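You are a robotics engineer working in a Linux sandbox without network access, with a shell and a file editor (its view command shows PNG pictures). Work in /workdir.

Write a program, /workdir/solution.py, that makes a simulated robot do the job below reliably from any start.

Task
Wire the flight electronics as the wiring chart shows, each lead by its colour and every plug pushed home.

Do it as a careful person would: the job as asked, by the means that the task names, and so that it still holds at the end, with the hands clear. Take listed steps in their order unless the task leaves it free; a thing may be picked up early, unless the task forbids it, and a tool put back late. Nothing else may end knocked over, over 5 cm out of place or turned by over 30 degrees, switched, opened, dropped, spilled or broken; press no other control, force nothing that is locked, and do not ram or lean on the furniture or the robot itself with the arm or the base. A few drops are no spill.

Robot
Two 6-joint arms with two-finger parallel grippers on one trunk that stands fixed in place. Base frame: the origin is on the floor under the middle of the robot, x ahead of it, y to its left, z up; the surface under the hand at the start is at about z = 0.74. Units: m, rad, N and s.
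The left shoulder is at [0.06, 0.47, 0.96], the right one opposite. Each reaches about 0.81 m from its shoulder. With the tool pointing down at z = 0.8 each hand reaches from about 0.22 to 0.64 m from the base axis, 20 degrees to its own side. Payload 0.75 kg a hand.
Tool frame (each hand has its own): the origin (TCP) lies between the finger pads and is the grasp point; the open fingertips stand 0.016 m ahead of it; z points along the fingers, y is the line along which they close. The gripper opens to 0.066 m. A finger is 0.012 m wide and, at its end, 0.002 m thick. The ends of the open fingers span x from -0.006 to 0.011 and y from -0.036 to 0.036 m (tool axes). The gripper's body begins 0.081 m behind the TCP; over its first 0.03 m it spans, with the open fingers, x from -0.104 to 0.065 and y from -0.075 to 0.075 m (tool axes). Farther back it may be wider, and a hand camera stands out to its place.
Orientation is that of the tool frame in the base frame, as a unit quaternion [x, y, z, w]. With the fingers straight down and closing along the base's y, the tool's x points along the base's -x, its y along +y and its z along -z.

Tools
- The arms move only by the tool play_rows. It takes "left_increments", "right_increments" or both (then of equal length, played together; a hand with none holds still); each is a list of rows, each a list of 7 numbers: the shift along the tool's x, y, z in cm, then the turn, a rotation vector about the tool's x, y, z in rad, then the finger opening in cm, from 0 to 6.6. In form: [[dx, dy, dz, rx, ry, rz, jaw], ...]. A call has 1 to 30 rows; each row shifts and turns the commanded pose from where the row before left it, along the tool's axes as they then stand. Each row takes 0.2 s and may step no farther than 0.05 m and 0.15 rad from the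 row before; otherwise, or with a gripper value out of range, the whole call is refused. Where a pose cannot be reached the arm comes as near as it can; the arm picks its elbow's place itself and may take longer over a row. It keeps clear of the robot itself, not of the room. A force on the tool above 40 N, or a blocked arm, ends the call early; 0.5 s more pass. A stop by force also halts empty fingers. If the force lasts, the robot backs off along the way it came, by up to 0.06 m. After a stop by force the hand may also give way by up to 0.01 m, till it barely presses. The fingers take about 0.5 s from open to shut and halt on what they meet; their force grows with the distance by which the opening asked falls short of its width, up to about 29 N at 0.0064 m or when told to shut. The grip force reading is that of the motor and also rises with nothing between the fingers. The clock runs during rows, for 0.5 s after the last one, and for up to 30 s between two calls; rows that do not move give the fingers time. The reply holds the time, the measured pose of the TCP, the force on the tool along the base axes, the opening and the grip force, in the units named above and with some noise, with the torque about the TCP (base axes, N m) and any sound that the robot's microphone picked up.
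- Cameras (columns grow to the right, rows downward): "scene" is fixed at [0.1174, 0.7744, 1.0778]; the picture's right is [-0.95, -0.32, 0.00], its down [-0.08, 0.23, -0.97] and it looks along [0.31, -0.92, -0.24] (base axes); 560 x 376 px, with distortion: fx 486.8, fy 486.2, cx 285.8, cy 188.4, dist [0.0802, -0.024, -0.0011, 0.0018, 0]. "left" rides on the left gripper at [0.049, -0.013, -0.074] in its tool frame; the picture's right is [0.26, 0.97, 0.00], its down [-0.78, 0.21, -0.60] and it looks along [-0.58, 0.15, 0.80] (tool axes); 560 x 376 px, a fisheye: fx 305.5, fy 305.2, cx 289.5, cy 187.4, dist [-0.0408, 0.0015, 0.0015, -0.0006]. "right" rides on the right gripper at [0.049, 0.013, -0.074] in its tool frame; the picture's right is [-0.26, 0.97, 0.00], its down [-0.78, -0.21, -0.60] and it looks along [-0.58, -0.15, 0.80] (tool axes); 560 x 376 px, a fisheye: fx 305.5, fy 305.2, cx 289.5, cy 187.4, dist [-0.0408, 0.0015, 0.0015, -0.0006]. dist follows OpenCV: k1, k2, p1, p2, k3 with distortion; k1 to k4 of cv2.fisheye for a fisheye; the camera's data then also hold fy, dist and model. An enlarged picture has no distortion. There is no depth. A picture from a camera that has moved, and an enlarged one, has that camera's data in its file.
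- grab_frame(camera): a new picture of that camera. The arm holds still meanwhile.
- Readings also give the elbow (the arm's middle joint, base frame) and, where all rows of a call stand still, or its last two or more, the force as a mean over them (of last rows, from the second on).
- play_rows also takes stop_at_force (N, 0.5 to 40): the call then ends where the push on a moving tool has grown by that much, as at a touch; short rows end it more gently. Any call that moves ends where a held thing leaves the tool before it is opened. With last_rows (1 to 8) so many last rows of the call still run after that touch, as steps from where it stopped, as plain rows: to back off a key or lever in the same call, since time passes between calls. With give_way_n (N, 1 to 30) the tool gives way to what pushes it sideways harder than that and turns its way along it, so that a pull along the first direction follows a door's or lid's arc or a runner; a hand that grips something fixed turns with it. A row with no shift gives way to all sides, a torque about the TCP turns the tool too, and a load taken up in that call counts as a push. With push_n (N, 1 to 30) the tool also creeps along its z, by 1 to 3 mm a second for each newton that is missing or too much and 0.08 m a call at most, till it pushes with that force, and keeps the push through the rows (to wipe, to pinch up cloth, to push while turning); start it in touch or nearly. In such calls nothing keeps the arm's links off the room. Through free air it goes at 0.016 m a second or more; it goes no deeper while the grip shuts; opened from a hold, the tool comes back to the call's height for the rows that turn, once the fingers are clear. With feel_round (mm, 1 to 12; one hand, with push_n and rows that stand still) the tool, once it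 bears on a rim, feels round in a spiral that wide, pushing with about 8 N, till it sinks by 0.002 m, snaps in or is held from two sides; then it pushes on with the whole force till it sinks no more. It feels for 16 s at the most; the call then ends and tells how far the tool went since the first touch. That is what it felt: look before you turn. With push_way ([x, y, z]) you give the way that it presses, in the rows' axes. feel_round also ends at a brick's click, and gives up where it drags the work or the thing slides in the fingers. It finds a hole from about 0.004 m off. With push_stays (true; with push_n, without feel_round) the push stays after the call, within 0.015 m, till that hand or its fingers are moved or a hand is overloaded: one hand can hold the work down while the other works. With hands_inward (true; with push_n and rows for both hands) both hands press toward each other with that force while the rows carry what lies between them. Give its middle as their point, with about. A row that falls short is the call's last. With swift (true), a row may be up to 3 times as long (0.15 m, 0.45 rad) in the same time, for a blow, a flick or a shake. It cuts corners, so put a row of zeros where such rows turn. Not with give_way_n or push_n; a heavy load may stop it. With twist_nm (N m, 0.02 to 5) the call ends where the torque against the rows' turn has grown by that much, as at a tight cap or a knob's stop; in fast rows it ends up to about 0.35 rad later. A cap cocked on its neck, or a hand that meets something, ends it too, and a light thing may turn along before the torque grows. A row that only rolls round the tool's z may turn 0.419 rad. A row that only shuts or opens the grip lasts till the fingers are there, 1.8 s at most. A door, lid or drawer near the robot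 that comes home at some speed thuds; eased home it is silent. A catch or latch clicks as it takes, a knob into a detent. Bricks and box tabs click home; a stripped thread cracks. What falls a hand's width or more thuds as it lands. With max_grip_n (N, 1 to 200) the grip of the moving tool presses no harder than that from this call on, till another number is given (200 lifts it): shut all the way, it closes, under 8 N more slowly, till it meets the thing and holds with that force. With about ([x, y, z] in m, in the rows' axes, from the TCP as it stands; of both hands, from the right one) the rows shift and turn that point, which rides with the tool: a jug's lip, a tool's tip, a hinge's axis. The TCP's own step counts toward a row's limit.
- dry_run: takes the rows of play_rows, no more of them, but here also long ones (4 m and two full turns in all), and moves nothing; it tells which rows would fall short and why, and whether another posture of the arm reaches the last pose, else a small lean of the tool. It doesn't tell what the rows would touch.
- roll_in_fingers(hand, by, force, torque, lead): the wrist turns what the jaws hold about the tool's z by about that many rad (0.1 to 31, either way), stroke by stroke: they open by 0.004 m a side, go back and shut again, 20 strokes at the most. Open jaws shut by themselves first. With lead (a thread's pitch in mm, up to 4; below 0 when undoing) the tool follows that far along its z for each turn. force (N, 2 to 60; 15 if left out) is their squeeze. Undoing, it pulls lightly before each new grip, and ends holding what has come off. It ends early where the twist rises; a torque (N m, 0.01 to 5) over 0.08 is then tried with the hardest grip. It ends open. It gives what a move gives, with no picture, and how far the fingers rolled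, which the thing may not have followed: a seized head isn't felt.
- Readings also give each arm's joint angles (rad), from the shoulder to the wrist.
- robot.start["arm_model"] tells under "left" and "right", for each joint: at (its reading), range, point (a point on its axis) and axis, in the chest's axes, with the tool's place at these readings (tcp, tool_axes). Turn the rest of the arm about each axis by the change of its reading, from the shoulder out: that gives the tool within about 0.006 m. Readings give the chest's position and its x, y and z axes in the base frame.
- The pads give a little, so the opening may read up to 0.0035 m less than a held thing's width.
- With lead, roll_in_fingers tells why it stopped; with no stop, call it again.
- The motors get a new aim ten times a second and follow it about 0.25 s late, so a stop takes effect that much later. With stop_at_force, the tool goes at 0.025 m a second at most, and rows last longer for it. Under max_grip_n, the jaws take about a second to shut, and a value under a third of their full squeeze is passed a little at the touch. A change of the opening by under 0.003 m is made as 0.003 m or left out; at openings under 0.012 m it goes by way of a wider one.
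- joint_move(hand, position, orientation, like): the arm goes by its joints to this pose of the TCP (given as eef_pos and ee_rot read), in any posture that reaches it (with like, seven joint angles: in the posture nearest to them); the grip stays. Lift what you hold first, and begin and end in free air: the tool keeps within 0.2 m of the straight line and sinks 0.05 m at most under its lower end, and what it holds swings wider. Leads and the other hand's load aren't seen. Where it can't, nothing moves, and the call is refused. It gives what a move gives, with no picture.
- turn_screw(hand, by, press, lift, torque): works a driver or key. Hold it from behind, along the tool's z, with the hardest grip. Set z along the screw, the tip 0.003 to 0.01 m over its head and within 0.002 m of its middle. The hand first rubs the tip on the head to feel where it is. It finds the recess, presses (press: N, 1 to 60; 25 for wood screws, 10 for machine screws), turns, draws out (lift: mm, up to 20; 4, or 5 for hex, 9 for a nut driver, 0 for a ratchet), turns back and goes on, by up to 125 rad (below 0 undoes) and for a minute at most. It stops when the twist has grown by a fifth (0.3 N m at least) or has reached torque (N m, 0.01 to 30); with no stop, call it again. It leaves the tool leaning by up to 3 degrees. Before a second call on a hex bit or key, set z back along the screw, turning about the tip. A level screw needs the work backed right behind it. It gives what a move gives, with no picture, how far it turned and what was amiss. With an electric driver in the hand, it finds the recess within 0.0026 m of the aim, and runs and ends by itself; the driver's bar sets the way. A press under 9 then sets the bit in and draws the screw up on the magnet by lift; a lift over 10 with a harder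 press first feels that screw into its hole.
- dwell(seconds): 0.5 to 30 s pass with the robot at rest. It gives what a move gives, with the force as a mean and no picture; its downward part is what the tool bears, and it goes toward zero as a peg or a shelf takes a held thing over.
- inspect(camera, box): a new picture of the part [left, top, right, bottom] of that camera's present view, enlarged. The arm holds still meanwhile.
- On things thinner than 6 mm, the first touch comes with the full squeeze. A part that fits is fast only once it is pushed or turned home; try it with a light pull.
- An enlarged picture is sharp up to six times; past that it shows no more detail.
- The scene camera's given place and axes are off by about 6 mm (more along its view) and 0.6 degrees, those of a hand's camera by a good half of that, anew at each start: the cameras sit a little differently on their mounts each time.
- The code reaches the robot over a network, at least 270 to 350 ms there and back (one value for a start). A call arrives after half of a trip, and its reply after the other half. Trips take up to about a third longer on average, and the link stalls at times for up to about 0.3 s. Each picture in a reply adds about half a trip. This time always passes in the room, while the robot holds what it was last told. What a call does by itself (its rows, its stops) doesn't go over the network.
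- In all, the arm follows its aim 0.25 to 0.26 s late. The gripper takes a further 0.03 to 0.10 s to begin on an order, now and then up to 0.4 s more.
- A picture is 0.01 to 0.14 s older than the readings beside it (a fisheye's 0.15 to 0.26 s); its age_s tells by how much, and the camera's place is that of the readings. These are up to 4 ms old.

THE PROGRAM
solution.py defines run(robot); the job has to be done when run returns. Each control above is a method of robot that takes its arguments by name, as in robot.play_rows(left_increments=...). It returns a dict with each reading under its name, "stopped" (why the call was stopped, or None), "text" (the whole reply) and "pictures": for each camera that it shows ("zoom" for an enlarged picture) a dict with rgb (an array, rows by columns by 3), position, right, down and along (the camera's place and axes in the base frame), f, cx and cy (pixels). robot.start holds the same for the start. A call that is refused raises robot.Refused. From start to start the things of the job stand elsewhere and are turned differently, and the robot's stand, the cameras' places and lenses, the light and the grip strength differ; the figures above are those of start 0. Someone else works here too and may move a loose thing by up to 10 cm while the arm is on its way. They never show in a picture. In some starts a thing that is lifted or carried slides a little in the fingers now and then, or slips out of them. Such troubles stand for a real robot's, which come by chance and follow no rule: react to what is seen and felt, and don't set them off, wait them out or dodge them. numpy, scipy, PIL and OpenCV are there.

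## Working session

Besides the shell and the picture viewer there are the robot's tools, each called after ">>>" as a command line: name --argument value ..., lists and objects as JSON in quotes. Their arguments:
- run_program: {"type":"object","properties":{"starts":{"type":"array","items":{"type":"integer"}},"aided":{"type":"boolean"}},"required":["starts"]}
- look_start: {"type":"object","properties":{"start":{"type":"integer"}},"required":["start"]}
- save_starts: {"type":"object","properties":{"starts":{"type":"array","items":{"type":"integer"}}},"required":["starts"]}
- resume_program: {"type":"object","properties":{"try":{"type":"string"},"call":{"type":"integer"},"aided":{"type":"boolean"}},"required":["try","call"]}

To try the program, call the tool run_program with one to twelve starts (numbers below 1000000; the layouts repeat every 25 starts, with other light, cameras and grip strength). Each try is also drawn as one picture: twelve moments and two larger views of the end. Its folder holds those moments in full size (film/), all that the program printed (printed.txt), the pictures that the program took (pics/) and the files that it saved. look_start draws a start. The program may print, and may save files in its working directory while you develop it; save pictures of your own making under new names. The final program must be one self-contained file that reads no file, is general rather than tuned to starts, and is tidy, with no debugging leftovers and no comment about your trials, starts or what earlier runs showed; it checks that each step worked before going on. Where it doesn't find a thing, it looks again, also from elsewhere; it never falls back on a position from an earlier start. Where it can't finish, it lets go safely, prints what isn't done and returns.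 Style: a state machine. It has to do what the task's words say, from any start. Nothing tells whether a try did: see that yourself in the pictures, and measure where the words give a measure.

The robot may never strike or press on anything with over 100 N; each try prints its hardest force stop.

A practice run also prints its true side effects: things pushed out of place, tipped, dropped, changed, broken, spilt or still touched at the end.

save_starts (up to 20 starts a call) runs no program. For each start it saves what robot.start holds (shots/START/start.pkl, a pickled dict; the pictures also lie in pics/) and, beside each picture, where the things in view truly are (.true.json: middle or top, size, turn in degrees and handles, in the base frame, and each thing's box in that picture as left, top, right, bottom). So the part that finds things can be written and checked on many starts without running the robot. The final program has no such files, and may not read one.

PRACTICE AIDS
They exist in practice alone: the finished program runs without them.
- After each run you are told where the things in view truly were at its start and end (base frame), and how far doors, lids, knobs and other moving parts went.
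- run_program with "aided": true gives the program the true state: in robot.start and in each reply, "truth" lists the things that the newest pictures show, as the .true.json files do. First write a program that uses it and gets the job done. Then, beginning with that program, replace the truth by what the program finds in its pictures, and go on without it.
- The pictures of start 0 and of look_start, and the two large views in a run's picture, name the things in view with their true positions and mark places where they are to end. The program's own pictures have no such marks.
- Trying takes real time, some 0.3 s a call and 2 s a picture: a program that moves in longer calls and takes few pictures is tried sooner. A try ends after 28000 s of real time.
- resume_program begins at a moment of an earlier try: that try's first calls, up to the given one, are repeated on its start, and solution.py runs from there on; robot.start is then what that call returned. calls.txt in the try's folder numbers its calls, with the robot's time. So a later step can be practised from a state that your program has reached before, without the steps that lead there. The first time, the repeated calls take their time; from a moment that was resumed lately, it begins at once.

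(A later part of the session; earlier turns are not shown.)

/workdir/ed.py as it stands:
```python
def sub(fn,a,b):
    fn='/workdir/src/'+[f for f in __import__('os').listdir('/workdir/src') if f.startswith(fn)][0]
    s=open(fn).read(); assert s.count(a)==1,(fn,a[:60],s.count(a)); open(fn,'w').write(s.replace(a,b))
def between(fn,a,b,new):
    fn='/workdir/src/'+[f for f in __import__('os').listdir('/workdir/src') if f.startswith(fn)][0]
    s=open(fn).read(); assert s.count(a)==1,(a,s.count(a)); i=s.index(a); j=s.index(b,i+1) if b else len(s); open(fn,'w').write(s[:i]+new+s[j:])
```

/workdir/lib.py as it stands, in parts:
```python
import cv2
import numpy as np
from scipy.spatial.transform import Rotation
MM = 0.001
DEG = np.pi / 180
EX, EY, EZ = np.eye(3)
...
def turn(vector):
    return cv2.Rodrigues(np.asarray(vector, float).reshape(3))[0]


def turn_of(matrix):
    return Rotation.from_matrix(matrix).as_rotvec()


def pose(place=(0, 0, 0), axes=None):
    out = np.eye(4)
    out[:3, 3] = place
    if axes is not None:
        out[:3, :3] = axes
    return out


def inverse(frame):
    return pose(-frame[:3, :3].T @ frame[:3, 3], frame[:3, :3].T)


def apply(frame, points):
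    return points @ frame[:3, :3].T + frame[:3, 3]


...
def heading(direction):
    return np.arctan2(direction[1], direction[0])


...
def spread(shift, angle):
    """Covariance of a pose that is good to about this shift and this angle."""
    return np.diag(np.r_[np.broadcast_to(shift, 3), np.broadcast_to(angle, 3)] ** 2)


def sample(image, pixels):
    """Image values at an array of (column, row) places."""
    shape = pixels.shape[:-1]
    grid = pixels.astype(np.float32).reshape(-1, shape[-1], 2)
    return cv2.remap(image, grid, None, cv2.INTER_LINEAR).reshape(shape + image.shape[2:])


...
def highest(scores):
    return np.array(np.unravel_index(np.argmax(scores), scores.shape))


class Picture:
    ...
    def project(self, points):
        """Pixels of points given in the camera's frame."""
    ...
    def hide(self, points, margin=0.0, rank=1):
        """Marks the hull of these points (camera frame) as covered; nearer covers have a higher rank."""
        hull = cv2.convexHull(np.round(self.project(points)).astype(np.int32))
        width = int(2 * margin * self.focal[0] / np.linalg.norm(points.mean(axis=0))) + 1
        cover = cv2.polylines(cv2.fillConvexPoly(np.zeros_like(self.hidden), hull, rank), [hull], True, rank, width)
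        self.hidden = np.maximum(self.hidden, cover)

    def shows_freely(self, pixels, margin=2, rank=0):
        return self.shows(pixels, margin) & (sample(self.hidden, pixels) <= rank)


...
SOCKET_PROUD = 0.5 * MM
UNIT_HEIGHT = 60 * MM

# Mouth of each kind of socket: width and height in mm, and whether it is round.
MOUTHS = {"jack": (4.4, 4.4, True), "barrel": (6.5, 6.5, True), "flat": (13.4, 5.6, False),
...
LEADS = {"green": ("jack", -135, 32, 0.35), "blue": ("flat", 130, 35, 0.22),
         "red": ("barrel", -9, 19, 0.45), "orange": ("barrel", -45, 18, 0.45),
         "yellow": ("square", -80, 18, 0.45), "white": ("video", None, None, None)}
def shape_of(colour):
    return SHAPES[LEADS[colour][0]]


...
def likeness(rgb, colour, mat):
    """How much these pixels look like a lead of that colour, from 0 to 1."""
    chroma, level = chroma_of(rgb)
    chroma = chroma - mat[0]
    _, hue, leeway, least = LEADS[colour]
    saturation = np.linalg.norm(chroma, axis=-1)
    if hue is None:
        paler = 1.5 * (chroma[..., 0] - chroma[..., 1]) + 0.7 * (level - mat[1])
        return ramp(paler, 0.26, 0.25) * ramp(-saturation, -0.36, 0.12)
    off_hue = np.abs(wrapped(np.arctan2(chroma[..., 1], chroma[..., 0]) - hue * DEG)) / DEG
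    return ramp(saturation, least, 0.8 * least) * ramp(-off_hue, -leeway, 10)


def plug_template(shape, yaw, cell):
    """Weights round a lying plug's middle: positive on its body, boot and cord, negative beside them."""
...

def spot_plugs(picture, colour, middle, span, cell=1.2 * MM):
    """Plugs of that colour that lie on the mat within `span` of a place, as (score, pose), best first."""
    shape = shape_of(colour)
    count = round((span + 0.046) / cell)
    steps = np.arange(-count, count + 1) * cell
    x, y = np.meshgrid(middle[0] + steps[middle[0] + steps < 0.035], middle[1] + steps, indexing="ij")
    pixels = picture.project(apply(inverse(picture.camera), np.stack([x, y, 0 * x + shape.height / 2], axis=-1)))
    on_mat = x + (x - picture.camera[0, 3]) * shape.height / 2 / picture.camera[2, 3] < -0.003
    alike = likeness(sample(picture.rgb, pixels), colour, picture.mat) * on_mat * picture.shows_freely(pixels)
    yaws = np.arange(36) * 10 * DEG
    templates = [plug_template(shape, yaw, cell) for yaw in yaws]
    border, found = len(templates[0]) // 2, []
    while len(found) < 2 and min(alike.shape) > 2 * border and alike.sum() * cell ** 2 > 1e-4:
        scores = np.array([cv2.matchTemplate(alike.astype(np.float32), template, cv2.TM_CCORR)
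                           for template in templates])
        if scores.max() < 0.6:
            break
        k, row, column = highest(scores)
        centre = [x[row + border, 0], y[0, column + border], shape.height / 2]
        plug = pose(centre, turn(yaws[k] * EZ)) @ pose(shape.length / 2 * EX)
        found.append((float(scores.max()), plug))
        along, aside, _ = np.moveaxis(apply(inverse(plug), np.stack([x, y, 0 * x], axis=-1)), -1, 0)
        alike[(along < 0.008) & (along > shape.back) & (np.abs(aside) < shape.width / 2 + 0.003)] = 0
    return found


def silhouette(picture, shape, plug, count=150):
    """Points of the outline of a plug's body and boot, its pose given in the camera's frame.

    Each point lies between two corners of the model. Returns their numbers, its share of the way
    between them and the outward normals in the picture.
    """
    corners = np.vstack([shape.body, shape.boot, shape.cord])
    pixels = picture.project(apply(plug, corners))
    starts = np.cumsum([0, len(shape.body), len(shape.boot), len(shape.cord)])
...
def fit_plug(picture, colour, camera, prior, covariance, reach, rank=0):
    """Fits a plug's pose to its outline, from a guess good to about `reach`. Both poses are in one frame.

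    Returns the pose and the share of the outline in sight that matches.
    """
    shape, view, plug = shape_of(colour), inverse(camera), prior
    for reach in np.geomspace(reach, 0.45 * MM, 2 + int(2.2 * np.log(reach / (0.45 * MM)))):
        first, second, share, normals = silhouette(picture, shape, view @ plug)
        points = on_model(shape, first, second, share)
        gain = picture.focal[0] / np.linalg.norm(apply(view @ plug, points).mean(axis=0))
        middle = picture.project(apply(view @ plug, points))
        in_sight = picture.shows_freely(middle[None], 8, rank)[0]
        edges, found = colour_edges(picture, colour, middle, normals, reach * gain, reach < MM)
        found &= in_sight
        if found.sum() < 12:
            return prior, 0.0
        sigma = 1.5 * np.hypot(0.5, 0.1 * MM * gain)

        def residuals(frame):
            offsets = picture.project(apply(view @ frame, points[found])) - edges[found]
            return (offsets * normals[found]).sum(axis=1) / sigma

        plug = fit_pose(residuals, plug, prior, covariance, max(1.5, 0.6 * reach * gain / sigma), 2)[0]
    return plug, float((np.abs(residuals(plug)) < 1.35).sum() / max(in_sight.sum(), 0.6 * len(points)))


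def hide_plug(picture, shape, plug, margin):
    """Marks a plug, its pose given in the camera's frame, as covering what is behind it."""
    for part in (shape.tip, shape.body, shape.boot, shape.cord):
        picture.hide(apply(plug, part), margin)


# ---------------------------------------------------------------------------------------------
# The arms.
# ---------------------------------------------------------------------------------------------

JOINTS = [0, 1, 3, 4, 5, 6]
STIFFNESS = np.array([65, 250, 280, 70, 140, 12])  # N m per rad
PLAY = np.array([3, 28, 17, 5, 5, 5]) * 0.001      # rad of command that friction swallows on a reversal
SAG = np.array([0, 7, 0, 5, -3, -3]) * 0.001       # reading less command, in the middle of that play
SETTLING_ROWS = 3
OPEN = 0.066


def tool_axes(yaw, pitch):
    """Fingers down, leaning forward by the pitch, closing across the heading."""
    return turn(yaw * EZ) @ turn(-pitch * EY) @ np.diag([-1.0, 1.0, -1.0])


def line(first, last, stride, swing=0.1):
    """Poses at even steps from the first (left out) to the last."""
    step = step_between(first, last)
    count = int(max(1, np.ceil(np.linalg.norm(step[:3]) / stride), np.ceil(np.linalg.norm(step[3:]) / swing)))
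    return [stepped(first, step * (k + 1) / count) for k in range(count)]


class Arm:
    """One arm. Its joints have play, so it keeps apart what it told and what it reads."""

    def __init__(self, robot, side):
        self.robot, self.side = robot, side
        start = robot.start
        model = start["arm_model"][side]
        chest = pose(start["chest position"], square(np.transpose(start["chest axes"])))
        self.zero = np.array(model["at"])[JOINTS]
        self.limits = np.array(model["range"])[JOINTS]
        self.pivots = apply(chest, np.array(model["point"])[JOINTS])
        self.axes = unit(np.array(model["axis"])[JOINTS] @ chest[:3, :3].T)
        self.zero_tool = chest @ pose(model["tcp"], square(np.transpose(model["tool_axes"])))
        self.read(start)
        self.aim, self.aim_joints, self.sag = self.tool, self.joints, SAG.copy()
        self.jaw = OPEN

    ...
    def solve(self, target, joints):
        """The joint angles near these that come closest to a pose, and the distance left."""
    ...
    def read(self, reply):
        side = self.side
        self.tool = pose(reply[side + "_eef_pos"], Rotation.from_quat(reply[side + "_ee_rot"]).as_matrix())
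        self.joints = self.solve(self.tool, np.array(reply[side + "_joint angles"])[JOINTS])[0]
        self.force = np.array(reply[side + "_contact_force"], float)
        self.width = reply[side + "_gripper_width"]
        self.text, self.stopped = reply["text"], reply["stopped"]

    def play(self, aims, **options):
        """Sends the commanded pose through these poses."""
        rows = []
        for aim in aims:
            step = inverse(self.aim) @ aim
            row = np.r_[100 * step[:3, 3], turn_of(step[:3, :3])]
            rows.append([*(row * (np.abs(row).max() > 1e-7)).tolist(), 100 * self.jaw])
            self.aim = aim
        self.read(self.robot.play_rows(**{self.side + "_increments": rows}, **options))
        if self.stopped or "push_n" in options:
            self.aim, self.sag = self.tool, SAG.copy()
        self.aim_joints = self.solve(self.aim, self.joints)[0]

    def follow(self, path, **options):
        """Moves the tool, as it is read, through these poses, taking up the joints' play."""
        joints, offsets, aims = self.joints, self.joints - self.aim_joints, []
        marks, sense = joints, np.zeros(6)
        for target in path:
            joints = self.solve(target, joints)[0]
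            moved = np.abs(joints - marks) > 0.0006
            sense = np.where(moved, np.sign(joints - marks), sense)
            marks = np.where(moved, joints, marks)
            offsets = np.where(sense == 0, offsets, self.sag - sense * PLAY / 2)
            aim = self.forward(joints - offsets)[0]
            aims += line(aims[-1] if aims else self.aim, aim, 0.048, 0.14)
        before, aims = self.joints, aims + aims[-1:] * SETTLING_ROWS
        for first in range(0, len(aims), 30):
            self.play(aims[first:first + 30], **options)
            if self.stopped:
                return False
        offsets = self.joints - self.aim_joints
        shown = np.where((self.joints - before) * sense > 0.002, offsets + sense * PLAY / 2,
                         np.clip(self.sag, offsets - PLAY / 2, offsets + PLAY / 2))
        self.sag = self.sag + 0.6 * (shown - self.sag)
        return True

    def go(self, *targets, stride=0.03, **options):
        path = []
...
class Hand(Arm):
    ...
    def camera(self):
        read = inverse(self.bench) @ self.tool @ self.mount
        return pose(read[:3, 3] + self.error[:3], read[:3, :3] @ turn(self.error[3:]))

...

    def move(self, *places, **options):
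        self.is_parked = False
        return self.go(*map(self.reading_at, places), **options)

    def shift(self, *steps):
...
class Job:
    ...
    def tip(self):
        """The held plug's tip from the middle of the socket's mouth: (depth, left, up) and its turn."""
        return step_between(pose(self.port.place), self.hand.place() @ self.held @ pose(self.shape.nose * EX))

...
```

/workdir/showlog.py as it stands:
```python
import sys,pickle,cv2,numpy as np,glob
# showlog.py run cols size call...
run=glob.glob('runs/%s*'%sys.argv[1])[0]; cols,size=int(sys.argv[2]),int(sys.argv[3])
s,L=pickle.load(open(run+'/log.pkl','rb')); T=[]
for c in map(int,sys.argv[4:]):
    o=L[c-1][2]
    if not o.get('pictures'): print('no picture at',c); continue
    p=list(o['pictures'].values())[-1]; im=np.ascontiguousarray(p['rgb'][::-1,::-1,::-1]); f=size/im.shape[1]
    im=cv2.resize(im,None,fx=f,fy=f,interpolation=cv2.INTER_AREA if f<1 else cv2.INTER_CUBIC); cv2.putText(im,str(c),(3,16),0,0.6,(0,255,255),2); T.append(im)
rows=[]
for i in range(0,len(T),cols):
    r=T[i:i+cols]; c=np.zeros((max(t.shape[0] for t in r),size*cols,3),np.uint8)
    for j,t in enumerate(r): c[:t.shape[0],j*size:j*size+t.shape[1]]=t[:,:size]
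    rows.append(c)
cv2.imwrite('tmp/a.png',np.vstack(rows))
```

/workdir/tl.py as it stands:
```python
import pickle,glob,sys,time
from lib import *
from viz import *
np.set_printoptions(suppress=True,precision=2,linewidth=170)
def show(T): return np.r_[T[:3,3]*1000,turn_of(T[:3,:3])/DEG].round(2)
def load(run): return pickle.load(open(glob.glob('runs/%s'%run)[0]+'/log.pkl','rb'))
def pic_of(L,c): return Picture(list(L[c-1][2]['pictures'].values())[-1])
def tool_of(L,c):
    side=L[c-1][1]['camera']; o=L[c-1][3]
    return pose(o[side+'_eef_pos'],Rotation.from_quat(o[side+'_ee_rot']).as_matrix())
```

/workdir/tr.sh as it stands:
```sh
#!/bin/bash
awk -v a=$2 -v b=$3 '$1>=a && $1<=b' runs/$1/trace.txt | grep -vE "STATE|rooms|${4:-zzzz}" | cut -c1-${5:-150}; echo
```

View /workdir/tmp/a.png

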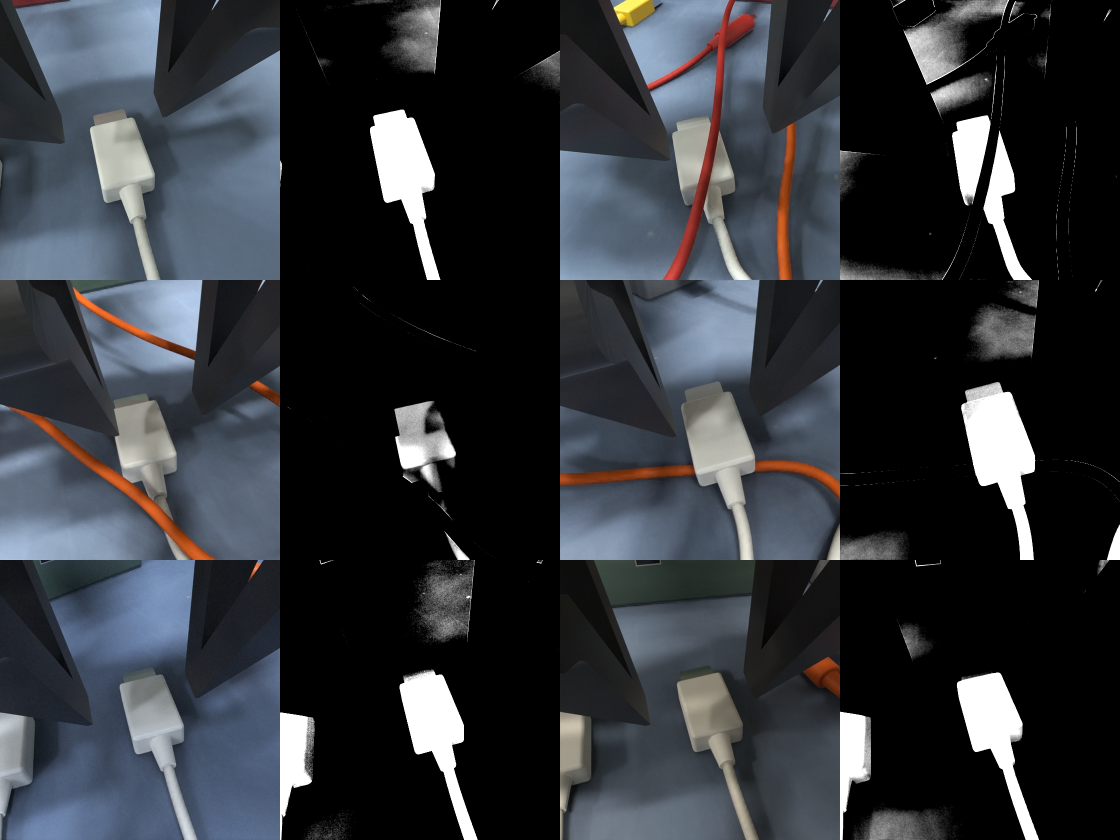

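```bash
cd /workdir && ./tr.sh 019_start1 289 311 zzz 260; ./tr.sh 019_start2 305 326 "fix" 230; python3 - <<'EOF'
from tl import *
s,L=load('019_start1')
for c in range(288,310):
    n,k,o,last=L[c-1]
    if n=='play_rows':
        side='left' if 'left_increments' in k else 'right'
        print(c,side,len(k[side+'_increments']),np.round(o[side+'_eef_pos'],3),np.round(o[side+'_joint angles'],2),o[side+'_contact_force'],o['stopped'])
EOF
```

```text
289 fix r 12.8 [4.8 -7.7 -3.7 2.7 -2.7 4.6] 1.40 0.96
289 gap VIDEO RADIO POWER [-0.5 9.5 -0.4 9.4 -0.2 9.0] [0.5 -0.1 -0.1 0.6 2.2 0.5]
289 ===== white VIDEO RADIO VIDEO
291 fix r 19.0 [4.0 -4.3 -2.1 2.8 -1.3 5.0] 2.52 0.79
293 fix r 18.4 [3.1 -4.9 -2.0 2.6 -1.0 5.5] 1.65 0.74
295 fix r 26.8 [2.9 -1.0 -1.8 3.1 -2.3 4.6] 4.09 0.77
297 fix r 36.5 [2.9 -1.5 -0.7 2.0 -0.2 5.2] 2.09 0.70
298   TEXT t=499 stopped in row 8 (right hand): the force on the tool passed its limit at 40 N (the readings are from after the stop); the commanded pose is now the measured one stopped in row 8 (right hand): the force on the tool passed its limit at 40 N (the
299 fix r 27.1 [3.2 -2.5 -1.3 2.1 -0.7 5.1] 0.29 0.29
300   TEXT t=501 stopped in row 4 (right hand): the force on the tool passed its limit at 40 N (the readings are from after the stop); the commanded pose is now the measured one stopped in row 4 (right hand): the force on the tool passed its limit at 40 N (the
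301 fix r 27.1 [3.2 -2.6 -1.3 2.2 -0.8 5.1] 0.25 0.25
301 found [-22.0 -710.6 5.2 -0.0 -0.0 -100.0] 0.00
303 fix r 34.2 [2.0 -2.1 -1.2 2.7 -1.4 5.1] 2.62 0.72
305 fix r 23.6 [5.4 -3.7 -4.4 2.9 -1.5 4.4] 2.83 0.69
307 fix r 25.2 [4.8 -4.0 -3.7 2.8 -1.6 4.6] 0.38 0.38
309 fix r 36.8 [6.6 1.7 -3.5 3.2 -3.0 4.2] 4.78 0.77
311 fix r 19.5 [8.4 0.3 -3.7 3.2 -2.7 4.3] 3.81 0.63
311 found [-142.6 -150.1 3.3 0.0 -0.1 35.6] 0.64
311 grasp right pitch 15 station 18 opening 33.4 aside 0.0 spare 15.8 

305 hover [-106.8 -355.6 11.2 -36.6 -1.5 -30.3] 0.58
306 descended [-1.0 1.6 -0.3 -0.1 0.1 0.3]
307 gripped [0.3 1.9 0.1 -0.2 -0.0 0.3] width 18.0
308 carried width 18.0
309 held [-9.3 -1.4 16.0 1.7 -166.7 -55.2] 0.46 tip [-52.6 -0.1 1.6 -0.3 1.9 -2.8]
311 held [-9.5 -1.7 17.4 1.9 -165.0 -54.3] 0.42 tip [-10.1 2.5 -0.5 0.7 1.5 0.8]
312 near [-6.5 2.6 -1.9 0.8 2.3 0.7]
313 poke [-6.8 2.9 -2.0 1.0 4.2 0.3] [-30.2 0.0 14.2]
314 probe 5 [-6.5 2.8 -1.9 1.1 4.2 0.1] [-4.2 -1.3 6.5]
315 held [-9.7 -1.9 18.4 1.2 -162.4 -53.8] 0.47 tip [-6.3 3.4 -1.7 1.0 6.6 1.4]
316 missed
318 held [-8.6 -2.0 18.8 0.9 -161.9 -52.0] 0.46 tip [-11.9 1.1 -1.4 1.1 0.9 0.6]
319 near [-4.1 1.1 -1.1 1.0 0.9 0.6]
320 poke [-1.6 0.9 0.1 1.3 1.7 0.4] [-17.2 -0.2 5.7]
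321 probe 5 [-1.5 1.1 0.2 1.4 1.7 0.4] [-15.3 0.3 4.9]
322 held [-7.7 -0.6 12.4 -5.7 155.8 48.9] 0.49 tip [-3.6 -3.4 10.0 2.5 -22.3 -11.2]
323 missed
324   TEXT t=532 stopped in row 9 (right hand): the force on the tool passed its limit at 41 N (the readings are from after the stop); the commanded pose is now the measured one stopped in row 9 (right hand): the force on the tool
325 held [-6.4 0.2 9.6 -6.6 145.8 45.8] 0.51 tip [-19.4 -6.2 16.9 -1.4 -6.1 -7.1]
326   TEXT t=534 stopped in row 5 (right hand): the force on the tool passed its limit at 42 N (the readings are from after the stop); the commanded pose is now the measured one stopped in row 5 (right hand): the force on the tool

288 right 2 [ 0.51 -0.27  0.84] [ 0.49  0.48  0.    1.69 -0.25  0.71  0.58] [11.4, 5.5, -4.6] None
290 right 8 [ 0.44 -0.3   0.85] [ 0.46  0.33  0.    1.86 -0.09  0.88  0.44] [10.3, 5.9, -3.1] None
292 right 9 [ 0.44 -0.41  0.85] [ 0.17  0.24  0.    2.01 -0.07  0.81  0.15] [7.1, 1.4, -3.0] None
294 right 10 [ 0.32 -0.3   0.85] [ 0.64  0.06  0.    2.26 -0.14  0.78  0.67] [8.0, 4.9, -3.0] None
296 right 12 [ 0.2  -0.47  0.86] [ 0.06 -0.59  0.    2.83 -0.04  0.78  0.01] [8.3, 2.2, -2.4] None
298 right 13 [ 0.34 -0.57  0.85] [-0.36  0.03  0.    2.3   0.03  0.76 -0.43] [8.4, -2.9, -2.5] stopped in row 8 (right hand): the force on the tool passed its limit at 40 N (the readings are from after the stop); the commanded pose is now the measured one
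300 right 11 [ 0.35 -0.57  0.85] [-0.34  0.08  0.    2.24  0.04  0.79 -0.4 ] [7.1, -0.9, -1.8] stopped in row 4 (right hand): the force on the tool passed its limit at 40 N (the readings are from after the stop); the commanded pose is now the measured one
302 right 10 [ 0.31 -0.42  0.85] [ 0.27 -0.08  0.    2.44 -0.13  0.72  0.32] [7.2, 0.8, -2.4] None
304 right 13 [ 0.44 -0.2   0.84] [ 0.66  0.52  0.    1.56 -0.12  1.03  0.64] [-9.3, -7.9, 1.0] None
306 right 15 [ 0.43 -0.52  0.85] [-0.13  0.22  0.    2.03 -0.02  0.78 -0.18] [-8.4, 1.6, 0.6] None
308 right 16 [ 0.32 -0.2   0.85] [ 0.87  0.27  0.    1.97 -0.14  0.89  0.89] [-5.6, -6.8, 0.5] None
```

```bash
cd /workdir && python3 showlog.py 019_start1 2 560 299 307; python3 - <<'EOF'
import re,glob,numpy as np,collections
D=collections.defaultdict(list)
for d in sorted(glob.glob('runs/01[89]*')):
    for l in open(d+'/trace.txt'):
        w=l.split()
        if len(w)<2: continue
        if w[1]=='=====': col=w[2]
        if w[1]=='held': D[col,'held'].append(float(re.search(r'\] ([\d.]+) tip',l).group(1)))
        if w[1] in('hover','found'): D[col,w[1]].append(float(w[-1]))
for k in sorted(D): print(k,len(D[k]),np.percentile(D[k],[0,5,10,25,50,90]).round(2))
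EOF
```

```text
('blue', 'found') 34 [0.71 0.81 0.92 0.94 0.98 1.  ]
('blue', 'held') 222 [0.69 0.74 0.76 0.78 0.8  0.86]
('blue', 'hover') 35 [0.21 0.35 0.74 0.86 0.92 0.97]
('green', 'found') 23 [0.94 0.94 0.96 0.97 0.99 1.  ]
('green', 'held') 72 [0.61 0.73 0.74 0.77 0.8  0.92]
('green', 'hover') 23 [0.93 0.94 0.94 0.96 0.96 0.98]
('orange', 'found') 13 [0.   0.35 0.58 0.85 0.96 1.  ]
('orange', 'held') 28 [0.34 0.66 0.75 0.81 0.85 0.88]
('orange', 'hover') 15 [0.34 0.36 0.57 0.92 0.96 0.97]
('red', 'found') 32 [0.82 0.86 0.95 0.97 0.99 1.  ]
('red', 'held') 200 [0.23 0.41 0.47 0.53 0.56 0.8 ]
('red', 'hover') 35 [0.   0.   0.   0.88 0.95 0.97]
('white', 'found') 21 [0.   0.64 0.69 0.76 0.88 0.98]
('white', 'held') 191 [0.   0.46 0.51 0.63 0.75 0.83]
('white', 'hover') 23 [0.45 0.46 0.55 0.58 0.84 0.96]
('yellow', 'found') 15 [0.19 0.48 0.6  0.7  0.9  0.99]
('yellow', 'held') 38 [0.45 0.46 0.49 0.53 0.82 0.87]
('yellow', 'hover') 19 [0.26 0.39 0.43 0.5  0.87 0.97]
```

View /workdir/tmp/a.png

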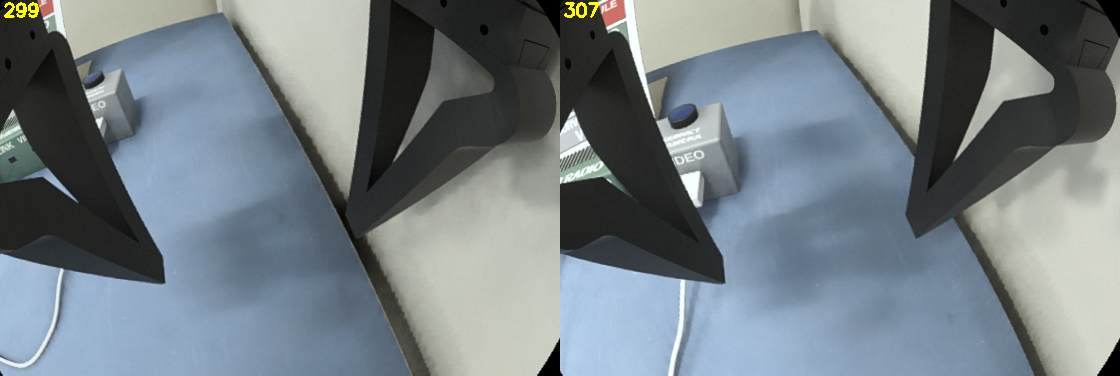

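```bash
cd /workdir && python3 - <<'EOF'
import re,glob,numpy as np,collections
for d in sorted(glob.glob('runs/019*')):
    out=''
    for l in open(d+'/trace.txt'):
        w=l.split()
        if len(w)<2: continue
        if w[1]=='=====': out+=' | '+w[2][0]+w[0]
        if w[1]=='held': out+=' %d'%(100*float(re.search(r'\] ([\d.]+) tip',l).group(1)))
    print(d[-2:],out)
EOF
python3 bird.py 019_start1:307 019_start1:299 019_start3:100
```

```text
t1  | g16 92 92 92 73 | g42 86 86 90 85 | b68 | b80 88 82 78 72 | r107 | r120 80 65 73 35 | w155 60 85 85 86 0 | w187 79 80 80 79 72 | o218 87 85 88 34 | o249 85 89 88 63 | w289 67 69 67 69 70 60 | y344 | y381 84 82 86 86 85
t2  | g16 86 83 94 89 | g42 93 94 96 95 85 | b69 83 78 85 83 | b94 69 94 92 91 92 92 | r127 84 80 80 78 | r153 81 72 79 91 | w179 81 81 82 76 | o207 77 85 86 88 | o235 78 82 85 86 | w263 22 22 46 42 47 46 49 51 50 48 50 51 50 51 51 | y348 60 56 59 60 61 57 52 45 47 46 | y397 | y414 50 54 51 50 50 53 46
t3  | g16 88 90 96 93 | g44 82 86 86 84 | b69 77 86 82 86 90 | b98 92 90 91 81 | r124 85 86 88 82 83 | r153 83 79 67 83 77 70 | w191 81 81 82 81 80 | o218 85 89 84 86 | o244 | w261 79 88 88 82 | y286 90 83 81 88 | y311 85 85 89 84
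t5  | g16 79 78 81 82 89 | g46 83 87 89 82 | b74 93 90 84 87 | b101 95 93 90 84 | r126 84 83 82 82 78 79 | r179 75 81 80 55 | w206 78 83 82 82 | o233 80 87 89 71 | o260 79 82 81 83 | w303 61 82 80 85 86 | y329 83 83 83 81 | y355 86 85 86 88
```

View /workdir/tmp/a.png

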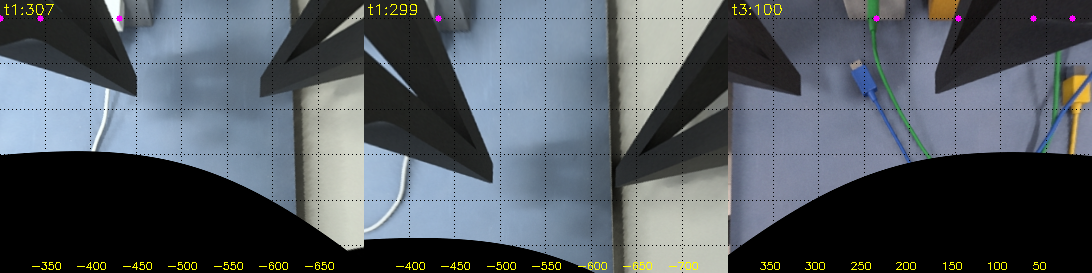

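```bash
cd /workdir
cat gs.py | head -20; python3 - <<'EOF'
import re,glob,numpy as np,collections
D=collections.defaultdict(list); E=collections.defaultdict(list)
N=dict(green=12,blue=8,red=8,orange=8,yellow=11,white=8)
for d in sorted(glob.glob('runs/019*')):
    snap=False; last=None
    for l in open(d+'/trace.txt'):
        w=l.split()
        if len(w)<2: continue
        if w[1]=='=====': col=w[2]; snap=False
        if w[1]=='TEXT' and 'snap' in l: snap='40 N' not in l
        if w[1]=='held':
            v=[np.array(x.split(),float) for x in re.findall(r'\[([-\d. ]*)\]',l)]; m=float(re.search(r'\] ([\d.]+) tip',l).group(1)); t=v[1]
            L=N[col]+18; r=(t[0]-N[col],t[1]-L*np.sin(np.radians(t[5])),t[2]+L*np.sin(np.radians(t[4])),t[4],t[5])
            if snap and m>0.6: D[col].append(r); E[col].append(last)
            last=r
for k in D: print(k,len(D[k]),'after: depth,pady,padz,pitch,yaw',np.mean(D[k],0).round(2),np.std(D[k],0).round(2),'| at probe',np.mean(E[k],0).round(2)[1:],np.std(E[k],0).round(2)[1:])
EOF
```

```text
import sys,re,glob,numpy as np
for d in sorted(glob.glob('runs/%s*'%sys.argv[1])):
    st=None; out=[]
    for l in open(d+'/trace.txt'):
        w=l.split()
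        if len(w)<2: continue
        k=w[1]; v=[np.array(x.split(),float) for x in re.findall(r'\[([-\d. ]*)\]',l)]
        if k=='=====': col=w[2]
        elif k=='grasp': p=float(w[4]); sta=float(w[6]); side=w[2][0]
        elif k=='hover': hz=v[0][2]; hm=w[-1]
        elif k=='gripped': st=v[0]
        elif k=='held' and st is not None:
            a=np.radians(180-abs(v[0][4])); x,z=v[0][0]+sta*np.cos(a),v[0][2]-sta*np.sin(a)
            low=(18-z)*np.cos(np.radians(p))+(7.5-x)*np.sin(np.radians(p))
            out.append('%s%s%d hz%.0f m%.1f low%.1f x%.0f'%(col[0],side,p,hz,st[2],low,x)); st=None
    print(d[-2:],' | '.join(out))
green 6 after: depth,pady,padz,pitch,yaw [ 0.03  0.25  0.46  0.08 -0.35] [0.66 0.34 0.58 0.54 0.64] | at probe [ 0.17 -0.25 -0.5  -0.1 ] [0.62 0.66 0.45 0.97]
blue 6 after: depth,pady,padz,pitch,yaw [-0.13  0.46 -0.16 -0.17  0.13] [0.7  0.41 0.33 0.76 0.22] | at probe [ 0.1  -0.25 -0.25  0.12] [0.5  0.27 0.43 0.4 ]
white 6 after: depth,pady,padz,pitch,yaw [ 0.25 -0.12  0.19 -0.4   0.05] [0.23 0.05 0.09 0.16 0.28] | at probe [ 0.03  0.55 -0.12  0.2 ] [0.43 0.21 0.5  0.18]
orange 4 after: depth,pady,padz,pitch,yaw [ 0.67 -0.13  1.09  1.9   0.45] [0.08 0.15 0.29 1.5  0.15] | at probe [-0.12 -0.23 -0.22  0.05] [0.21 0.26 0.59 0.35]
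yellow 5 after: depth,pady,padz,pitch,yaw [-0.16 -0.29  0.1  -0.44  0.18] [0.08 0.17 0.22 0.41 0.3 ] | at probe [-0.22 -0.27 -1.12  0.2 ] [0.22 0.5  0.86 0.28]
red 4 after: depth,pady,padz,pitch,yaw [ 0.5  -0.35  0.31  1.35  0.73] [0.22 0.1  0.23 0.5  0.29] | at probe [-0.18 -0.07  0.22  0.18] [0.29 0.3  0.33 0.51]
```

```bash
cd /workdir && cp -r src src_019 && python3 - <<'EOF'
from tl import *
s,L=load('019_start5')
for n,k,o,last in L:
    if o.get('heard'): print(repr(o['heard']),end=' ')
print([ (n,list(o.keys())) for n,k,o,l in L if n=='inspect'][0], list(L[40][2].keys()))
EOF
python3 - <<'EOF'
import sys; sys.path.insert(0,'/workdir')
from ed import *
sub('a','import cv2\n','import itertools\n\nimport cv2\n')
sub('c','UNIT_HEIGHT = 60 * MM\n','UNIT_HEIGHT = 60 * MM\nMAT_ENDS = (-0.615, 0.39)  # a wall stands at the right one\n')
sub('d',"0.7 * (level - mat[1])","0.7 * np.maximum(level - mat[1], -0.12)")
between('d','def spot_plugs(','def silhouette(','''def spot_plugs(picture, colour, middle, span, yaws=np.arange(36) * 10 * DEG, least=0.42):
    """Plugs of that colour that lie on the mat within `span` of a place, as (score, pose), best first."""
    shape, cell = shape_of(colour), 1.2 * MM
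    count = round((span + 0.046) / cell)
    steps = np.arange(-count, count + 1) * cell
    x, y = np.meshgrid(middle[0] + steps[middle[0] + steps < 0.035], middle[1] + steps, indexing="ij")
    pixels = picture.project(apply(inverse(picture.camera), np.stack([x, y, 0 * x + shape.height / 2], axis=-1)))
    on_mat = x + (x - picture.camera[0, 3]) * shape.height / 2 / picture.camera[2, 3] < -0.003
    on_mat &= (y > MAT_ENDS[0]) & (y < MAT_ENDS[1])
    alike = likeness(sample(picture.rgb, pixels), colour, picture.mat) * on_mat * picture.shows_freely(pixels)
    templates = [plug_template(shape, yaw, cell) for yaw in yaws]
    border, found = len(templates[0]) // 2, []
    while len(found) < 2 and min(alike.shape) > 2 * border and alike.sum() * cell ** 2 > 1e-4:
        scores = np.array([cv2.matchTemplate(alike.astype(np.float32), template, cv2.TM_CCORR)
                           for template in templates])
        if scores.max() < least:
            break
        k, row, column = highest(scores)
        centre = [x[row + border, 0], y[0, column + border], shape.height / 2]
        plug = pose(centre, turn(yaws[k] * EZ)) @ pose(shape.length / 2 * EX)
        found.append((float(scores.max()), plug))
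        along, aside, _ = np.moveaxis(apply(inverse(plug), np.stack([x, y, 0 * x], axis=-1)), -1, 0)
        alike[(along < 0.008) & (along > shape.back) & (np.abs(aside) < shape.width / 2 + 0.003)] = 0
    return found


''')
sub('d','''        found &= in_sight
        if found.sum() < 12:''','''        by_nose = (points[:, 0] > -MM) & (np.abs(points[:, 1]) < shape.tip[:, 1].max())
        found &= in_sight & ~(by_nose & (reach > 1.5 * MM) & (colour == "white"))
        if found.sum() < 12:''')
sub('d','''        picture.hide(apply(plug, part), margin)
''','''        picture.hide(apply(plug, part), margin)


def hide_other_leads(picture, colour, margin):
    """Marks whatever has another lead's colour, and so many pixels round it, as covered."""
    others = np.max([likeness(picture.rgb, other, picture.mat) for other in LEADS if other != colour], axis=0)
    solid = cv2.morphologyEx((others > 0.85).astype(np.uint8), cv2.MORPH_OPEN, np.ones((margin, margin), np.uint8))
    picture.hidden = np.maximum(picture.hidden, cv2.dilate(solid, np.ones((2 * margin + 1,) * 2, np.uint8)))


def fit_lying(picture, colour, plug, doubt, reach):
    """Fits a plug that lies level on the mat, or partly on a cord; `doubt` is the covariance of the guess."""
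    level = pose(plug[:3, 3], turn(heading(plug[:3, 0]) * EZ))
    fitted, match = fit_plug(picture, colour, picture.camera, level, doubt, reach)
    if match < 0.85:
        tilted = fit_plug(picture, colour, picture.camera, level, doubt + spread(2 * MM, 6 * DEG), reach)
        if tilted[1] > match + 0.08 and tilted[0][2, 2] > np.cos(30 * DEG):
            return tilted
    return fitted, match
''')

# arm
sub('e','''class Arm:
    """One arm.''','''class Halted(Exception):
    """A move ended early: on force, on a blocked arm or because the held plug left the fingers."""


class Arm:
    """One arm.''')
sub('e','''        self.read(start)
''','''        self.sounds = []
        self.read(start)
''')
sub('e','''        self.text, self.stopped = reply["text"], reply["stopped"]
''','''        self.sounds += [sound for sound in ("snap", "click", "pop") if sound in str(reply.get("heard"))]
''')
between('e','    def play(self, aims','    def follow(','''    def play(self, aims):
        """Sends the commanded pose through these poses."""
        rows = []
        for before, aim in zip([self.aim] + aims, aims):
            step = inverse(before) @ aim
            row = np.r_[100 * step[:3, 3], turn_of(step[:3, :3])]
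            rows.append([*(row * (np.abs(row).max() > 1e-7)).tolist(), 100 * min(self.jaw, OPEN)])
        reply = self.robot.play_rows(**{self.side + "_increments": rows})
        self.read(reply)
        if reply["stopped"]:
            self.aim, self.aim_joints, self.sag = self.tool, self.joints, SAG.copy()
            raise Halted(reply["stopped"])
        self.aim, self.aim_joints = aims[-1], self.solve(aims[-1], self.joints)[0]

''')
sub('e','def follow(self, path, **options):','def follow(self, path):')
sub('e','''            self.play(aims[first:first + 30], **options)
            if self.stopped:
                return False
''','''            self.play(aims[first:first + 30])
''')
between('e','''        return True

    def go(''',None,'''
    def go(self, *targets, stride=0.03):
        path = []
        for target in targets:
            path += line(path[-1] if path else self.tool, target, stride)
        self.follow(path)

    def grip(self, opening):
        self.jaw = opening
        self.play([self.aim] * 2)


''')
sub('f','''    def move(self, *places, **options):
        self.is_parked = False
        return self.go(*map(self.reading_at, places), **options)
''','''    def move(self, *places, stride):
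        self.is_parked = False
        self.go(*map(self.reading_at, places), stride=stride)
''')
EOF
```

```text
'snap' 'snap' 'snap' 'snap' 'snap' 'snap' 'snap' 'pop' 'snap' 'snap' 'snap' 'snap' ('inspect', ['stopped', 'text', '2.37 times; it has an f, cx and cy of its own', 'pictures']) ['stopped', 'text', 'clock', 'left_eef_pos', 'left_ee_rot', 'left_contact_force', 'left_torque', 'left_gripper_width', 'left_finger_force', 'left_joint angles', 'left_elbow', 'right_eef_pos', 'right_ee_rot', 'right_contact_force', 'right_torque', 'right_gripper_width', 'right_finger_force', 'right_joint angles', 'right_elbow', "left joints allow a turn about the tool's z of", 'chest position', 'chest axes', 'stops so far', 'pictures']
```

```bash
cd /workdir && diff -rq src src_019; grep -n "class Halted\|def fit_lying\|def hide_other_leads\|MAT_ENDS =\|import itertools\|def move" src/*.py; sed -n 60,125p src/e_arm.py
```

```text
Files src/a_geom.py and src_019/a_geom.py differ
Files src/c_bench.py and src_019/c_bench.py differ
Files src/d_plug.py and src_019/d_plug.py differ
Files src/e_arm.py and src_019/e_arm.py differ
Files src/f_hand.py and src_019/f_hand.py differ
src/a_geom.py:1:import itertools
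src/c_bench.py:9:MAT_ENDS = (-0.615, 0.39)  # a wall stands at the right one
src/d_plug.py:222:def hide_other_leads(picture, colour, margin):
src/d_plug.py:229:def fit_lying(picture, colour, plug, doubt, reach):
src/e_arm.py:25:class Halted(Exception):
src/f_hand.py:79:    def move(self, *places, stride):
src/h_job.py:93:    def fit_lying(self, picture, plug, reach):
        weights = np.array([1, 1, 1, 0.2, 0.2, 0.2])
        for _ in range(40):
            tool, slopes = self.forward(joints)
            miss = step_between(tool, target) * weights
            if np.linalg.norm(miss) < 2e-6:
                break
            slopes = slopes * weights[:, None]
            change = np.linalg.solve(slopes.T @ slopes + 1e-6 * np.eye(6), slopes.T @ miss)
            joints = np.clip(joints + change * min(1, 0.3 / np.abs(change).max()), *self.limits.T)
        return joints, np.linalg.norm(miss)

    def read(self, reply):
        side = self.side
        self.tool = pose(reply[side + "_eef_pos"], Rotation.from_quat(reply[side + "_ee_rot"]).as_matrix())
        self.joints = self.solve(self.tool, np.array(reply[side + "_joint angles"])[JOINTS])[0]
        self.force = np.array(reply[side + "_contact_force"], float)
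        self.width = reply[side + "_gripper_width"]
        self.sounds += [sound for sound in ("snap", "click", "pop") if sound in str(reply.get("heard"))]

    def play(self, aims):
        """Sends the commanded pose through these poses."""
        rows = []
        for before, aim in zip([self.aim] + aims, aims):
            step = inverse(before) @ aim
            row = np.r_[100 * step[:3, 3], turn_of(step[:3, :3])]
            rows.append([*(row * (np.abs(row).max() > 1e-7)).tolist(), 100 * min(self.jaw, OPEN)])
        reply = self.robot.play_rows(**{self.side + "_increments": rows})
        self.read(reply)
        if reply["stopped"]:
            self.aim, self.aim_joints, self.sag = self.tool, self.joints, SAG.copy()
            raise Halted(reply["stopped"])
        self.aim, self.aim_joints = aims[-1], self.solve(aims[-1], self.joints)[0]

    def follow(self, path):
        """Moves the tool, as it is read, through these poses, taking up the joints' play."""
        joints, offsets, aims = self.joints, self.joints - self.aim_joints, []
        marks, sense = joints, np.zeros(6)
        for target in path:
            joints = self.solve(target, joints)[0]
            moved = np.abs(joints - marks) > 0.0006
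            sense = np.where(moved, np.sign(joints - marks), sense)
            marks = np.where(moved, joints, marks)
            offsets = np.where(sense == 0, offsets, self.sag - sense * PLAY / 2)
            aim = self.forward(joints - offsets)[0]
            aims += line(aims[-1] if aims else self.aim, aim, 0.048, 0.14)
        before, aims = self.joints, aims + aims[-1:] * SETTLING_ROWS
        for first in range(0, len(aims), 30):
            self.play(aims[first:first + 30])
        offsets = self.joints - self.aim_joints
        shown = np.where((self.joints - before) * sense > 0.002, offsets + sense * PLAY / 2,
                         np.clip(self.sag, offsets - PLAY / 2, offsets + PLAY / 2))
        self.sag = self.sag + 0.6 * (shown - self.sag)

    def go(self, *targets, stride=0.03):
        path = []
        for target in targets:
            path += line(path[-1] if path else self.tool, target, stride)
        self.follow(path)

    def grip(self, opening):
        self.jaw = opening
        self.play([self.aim] * 2)
```

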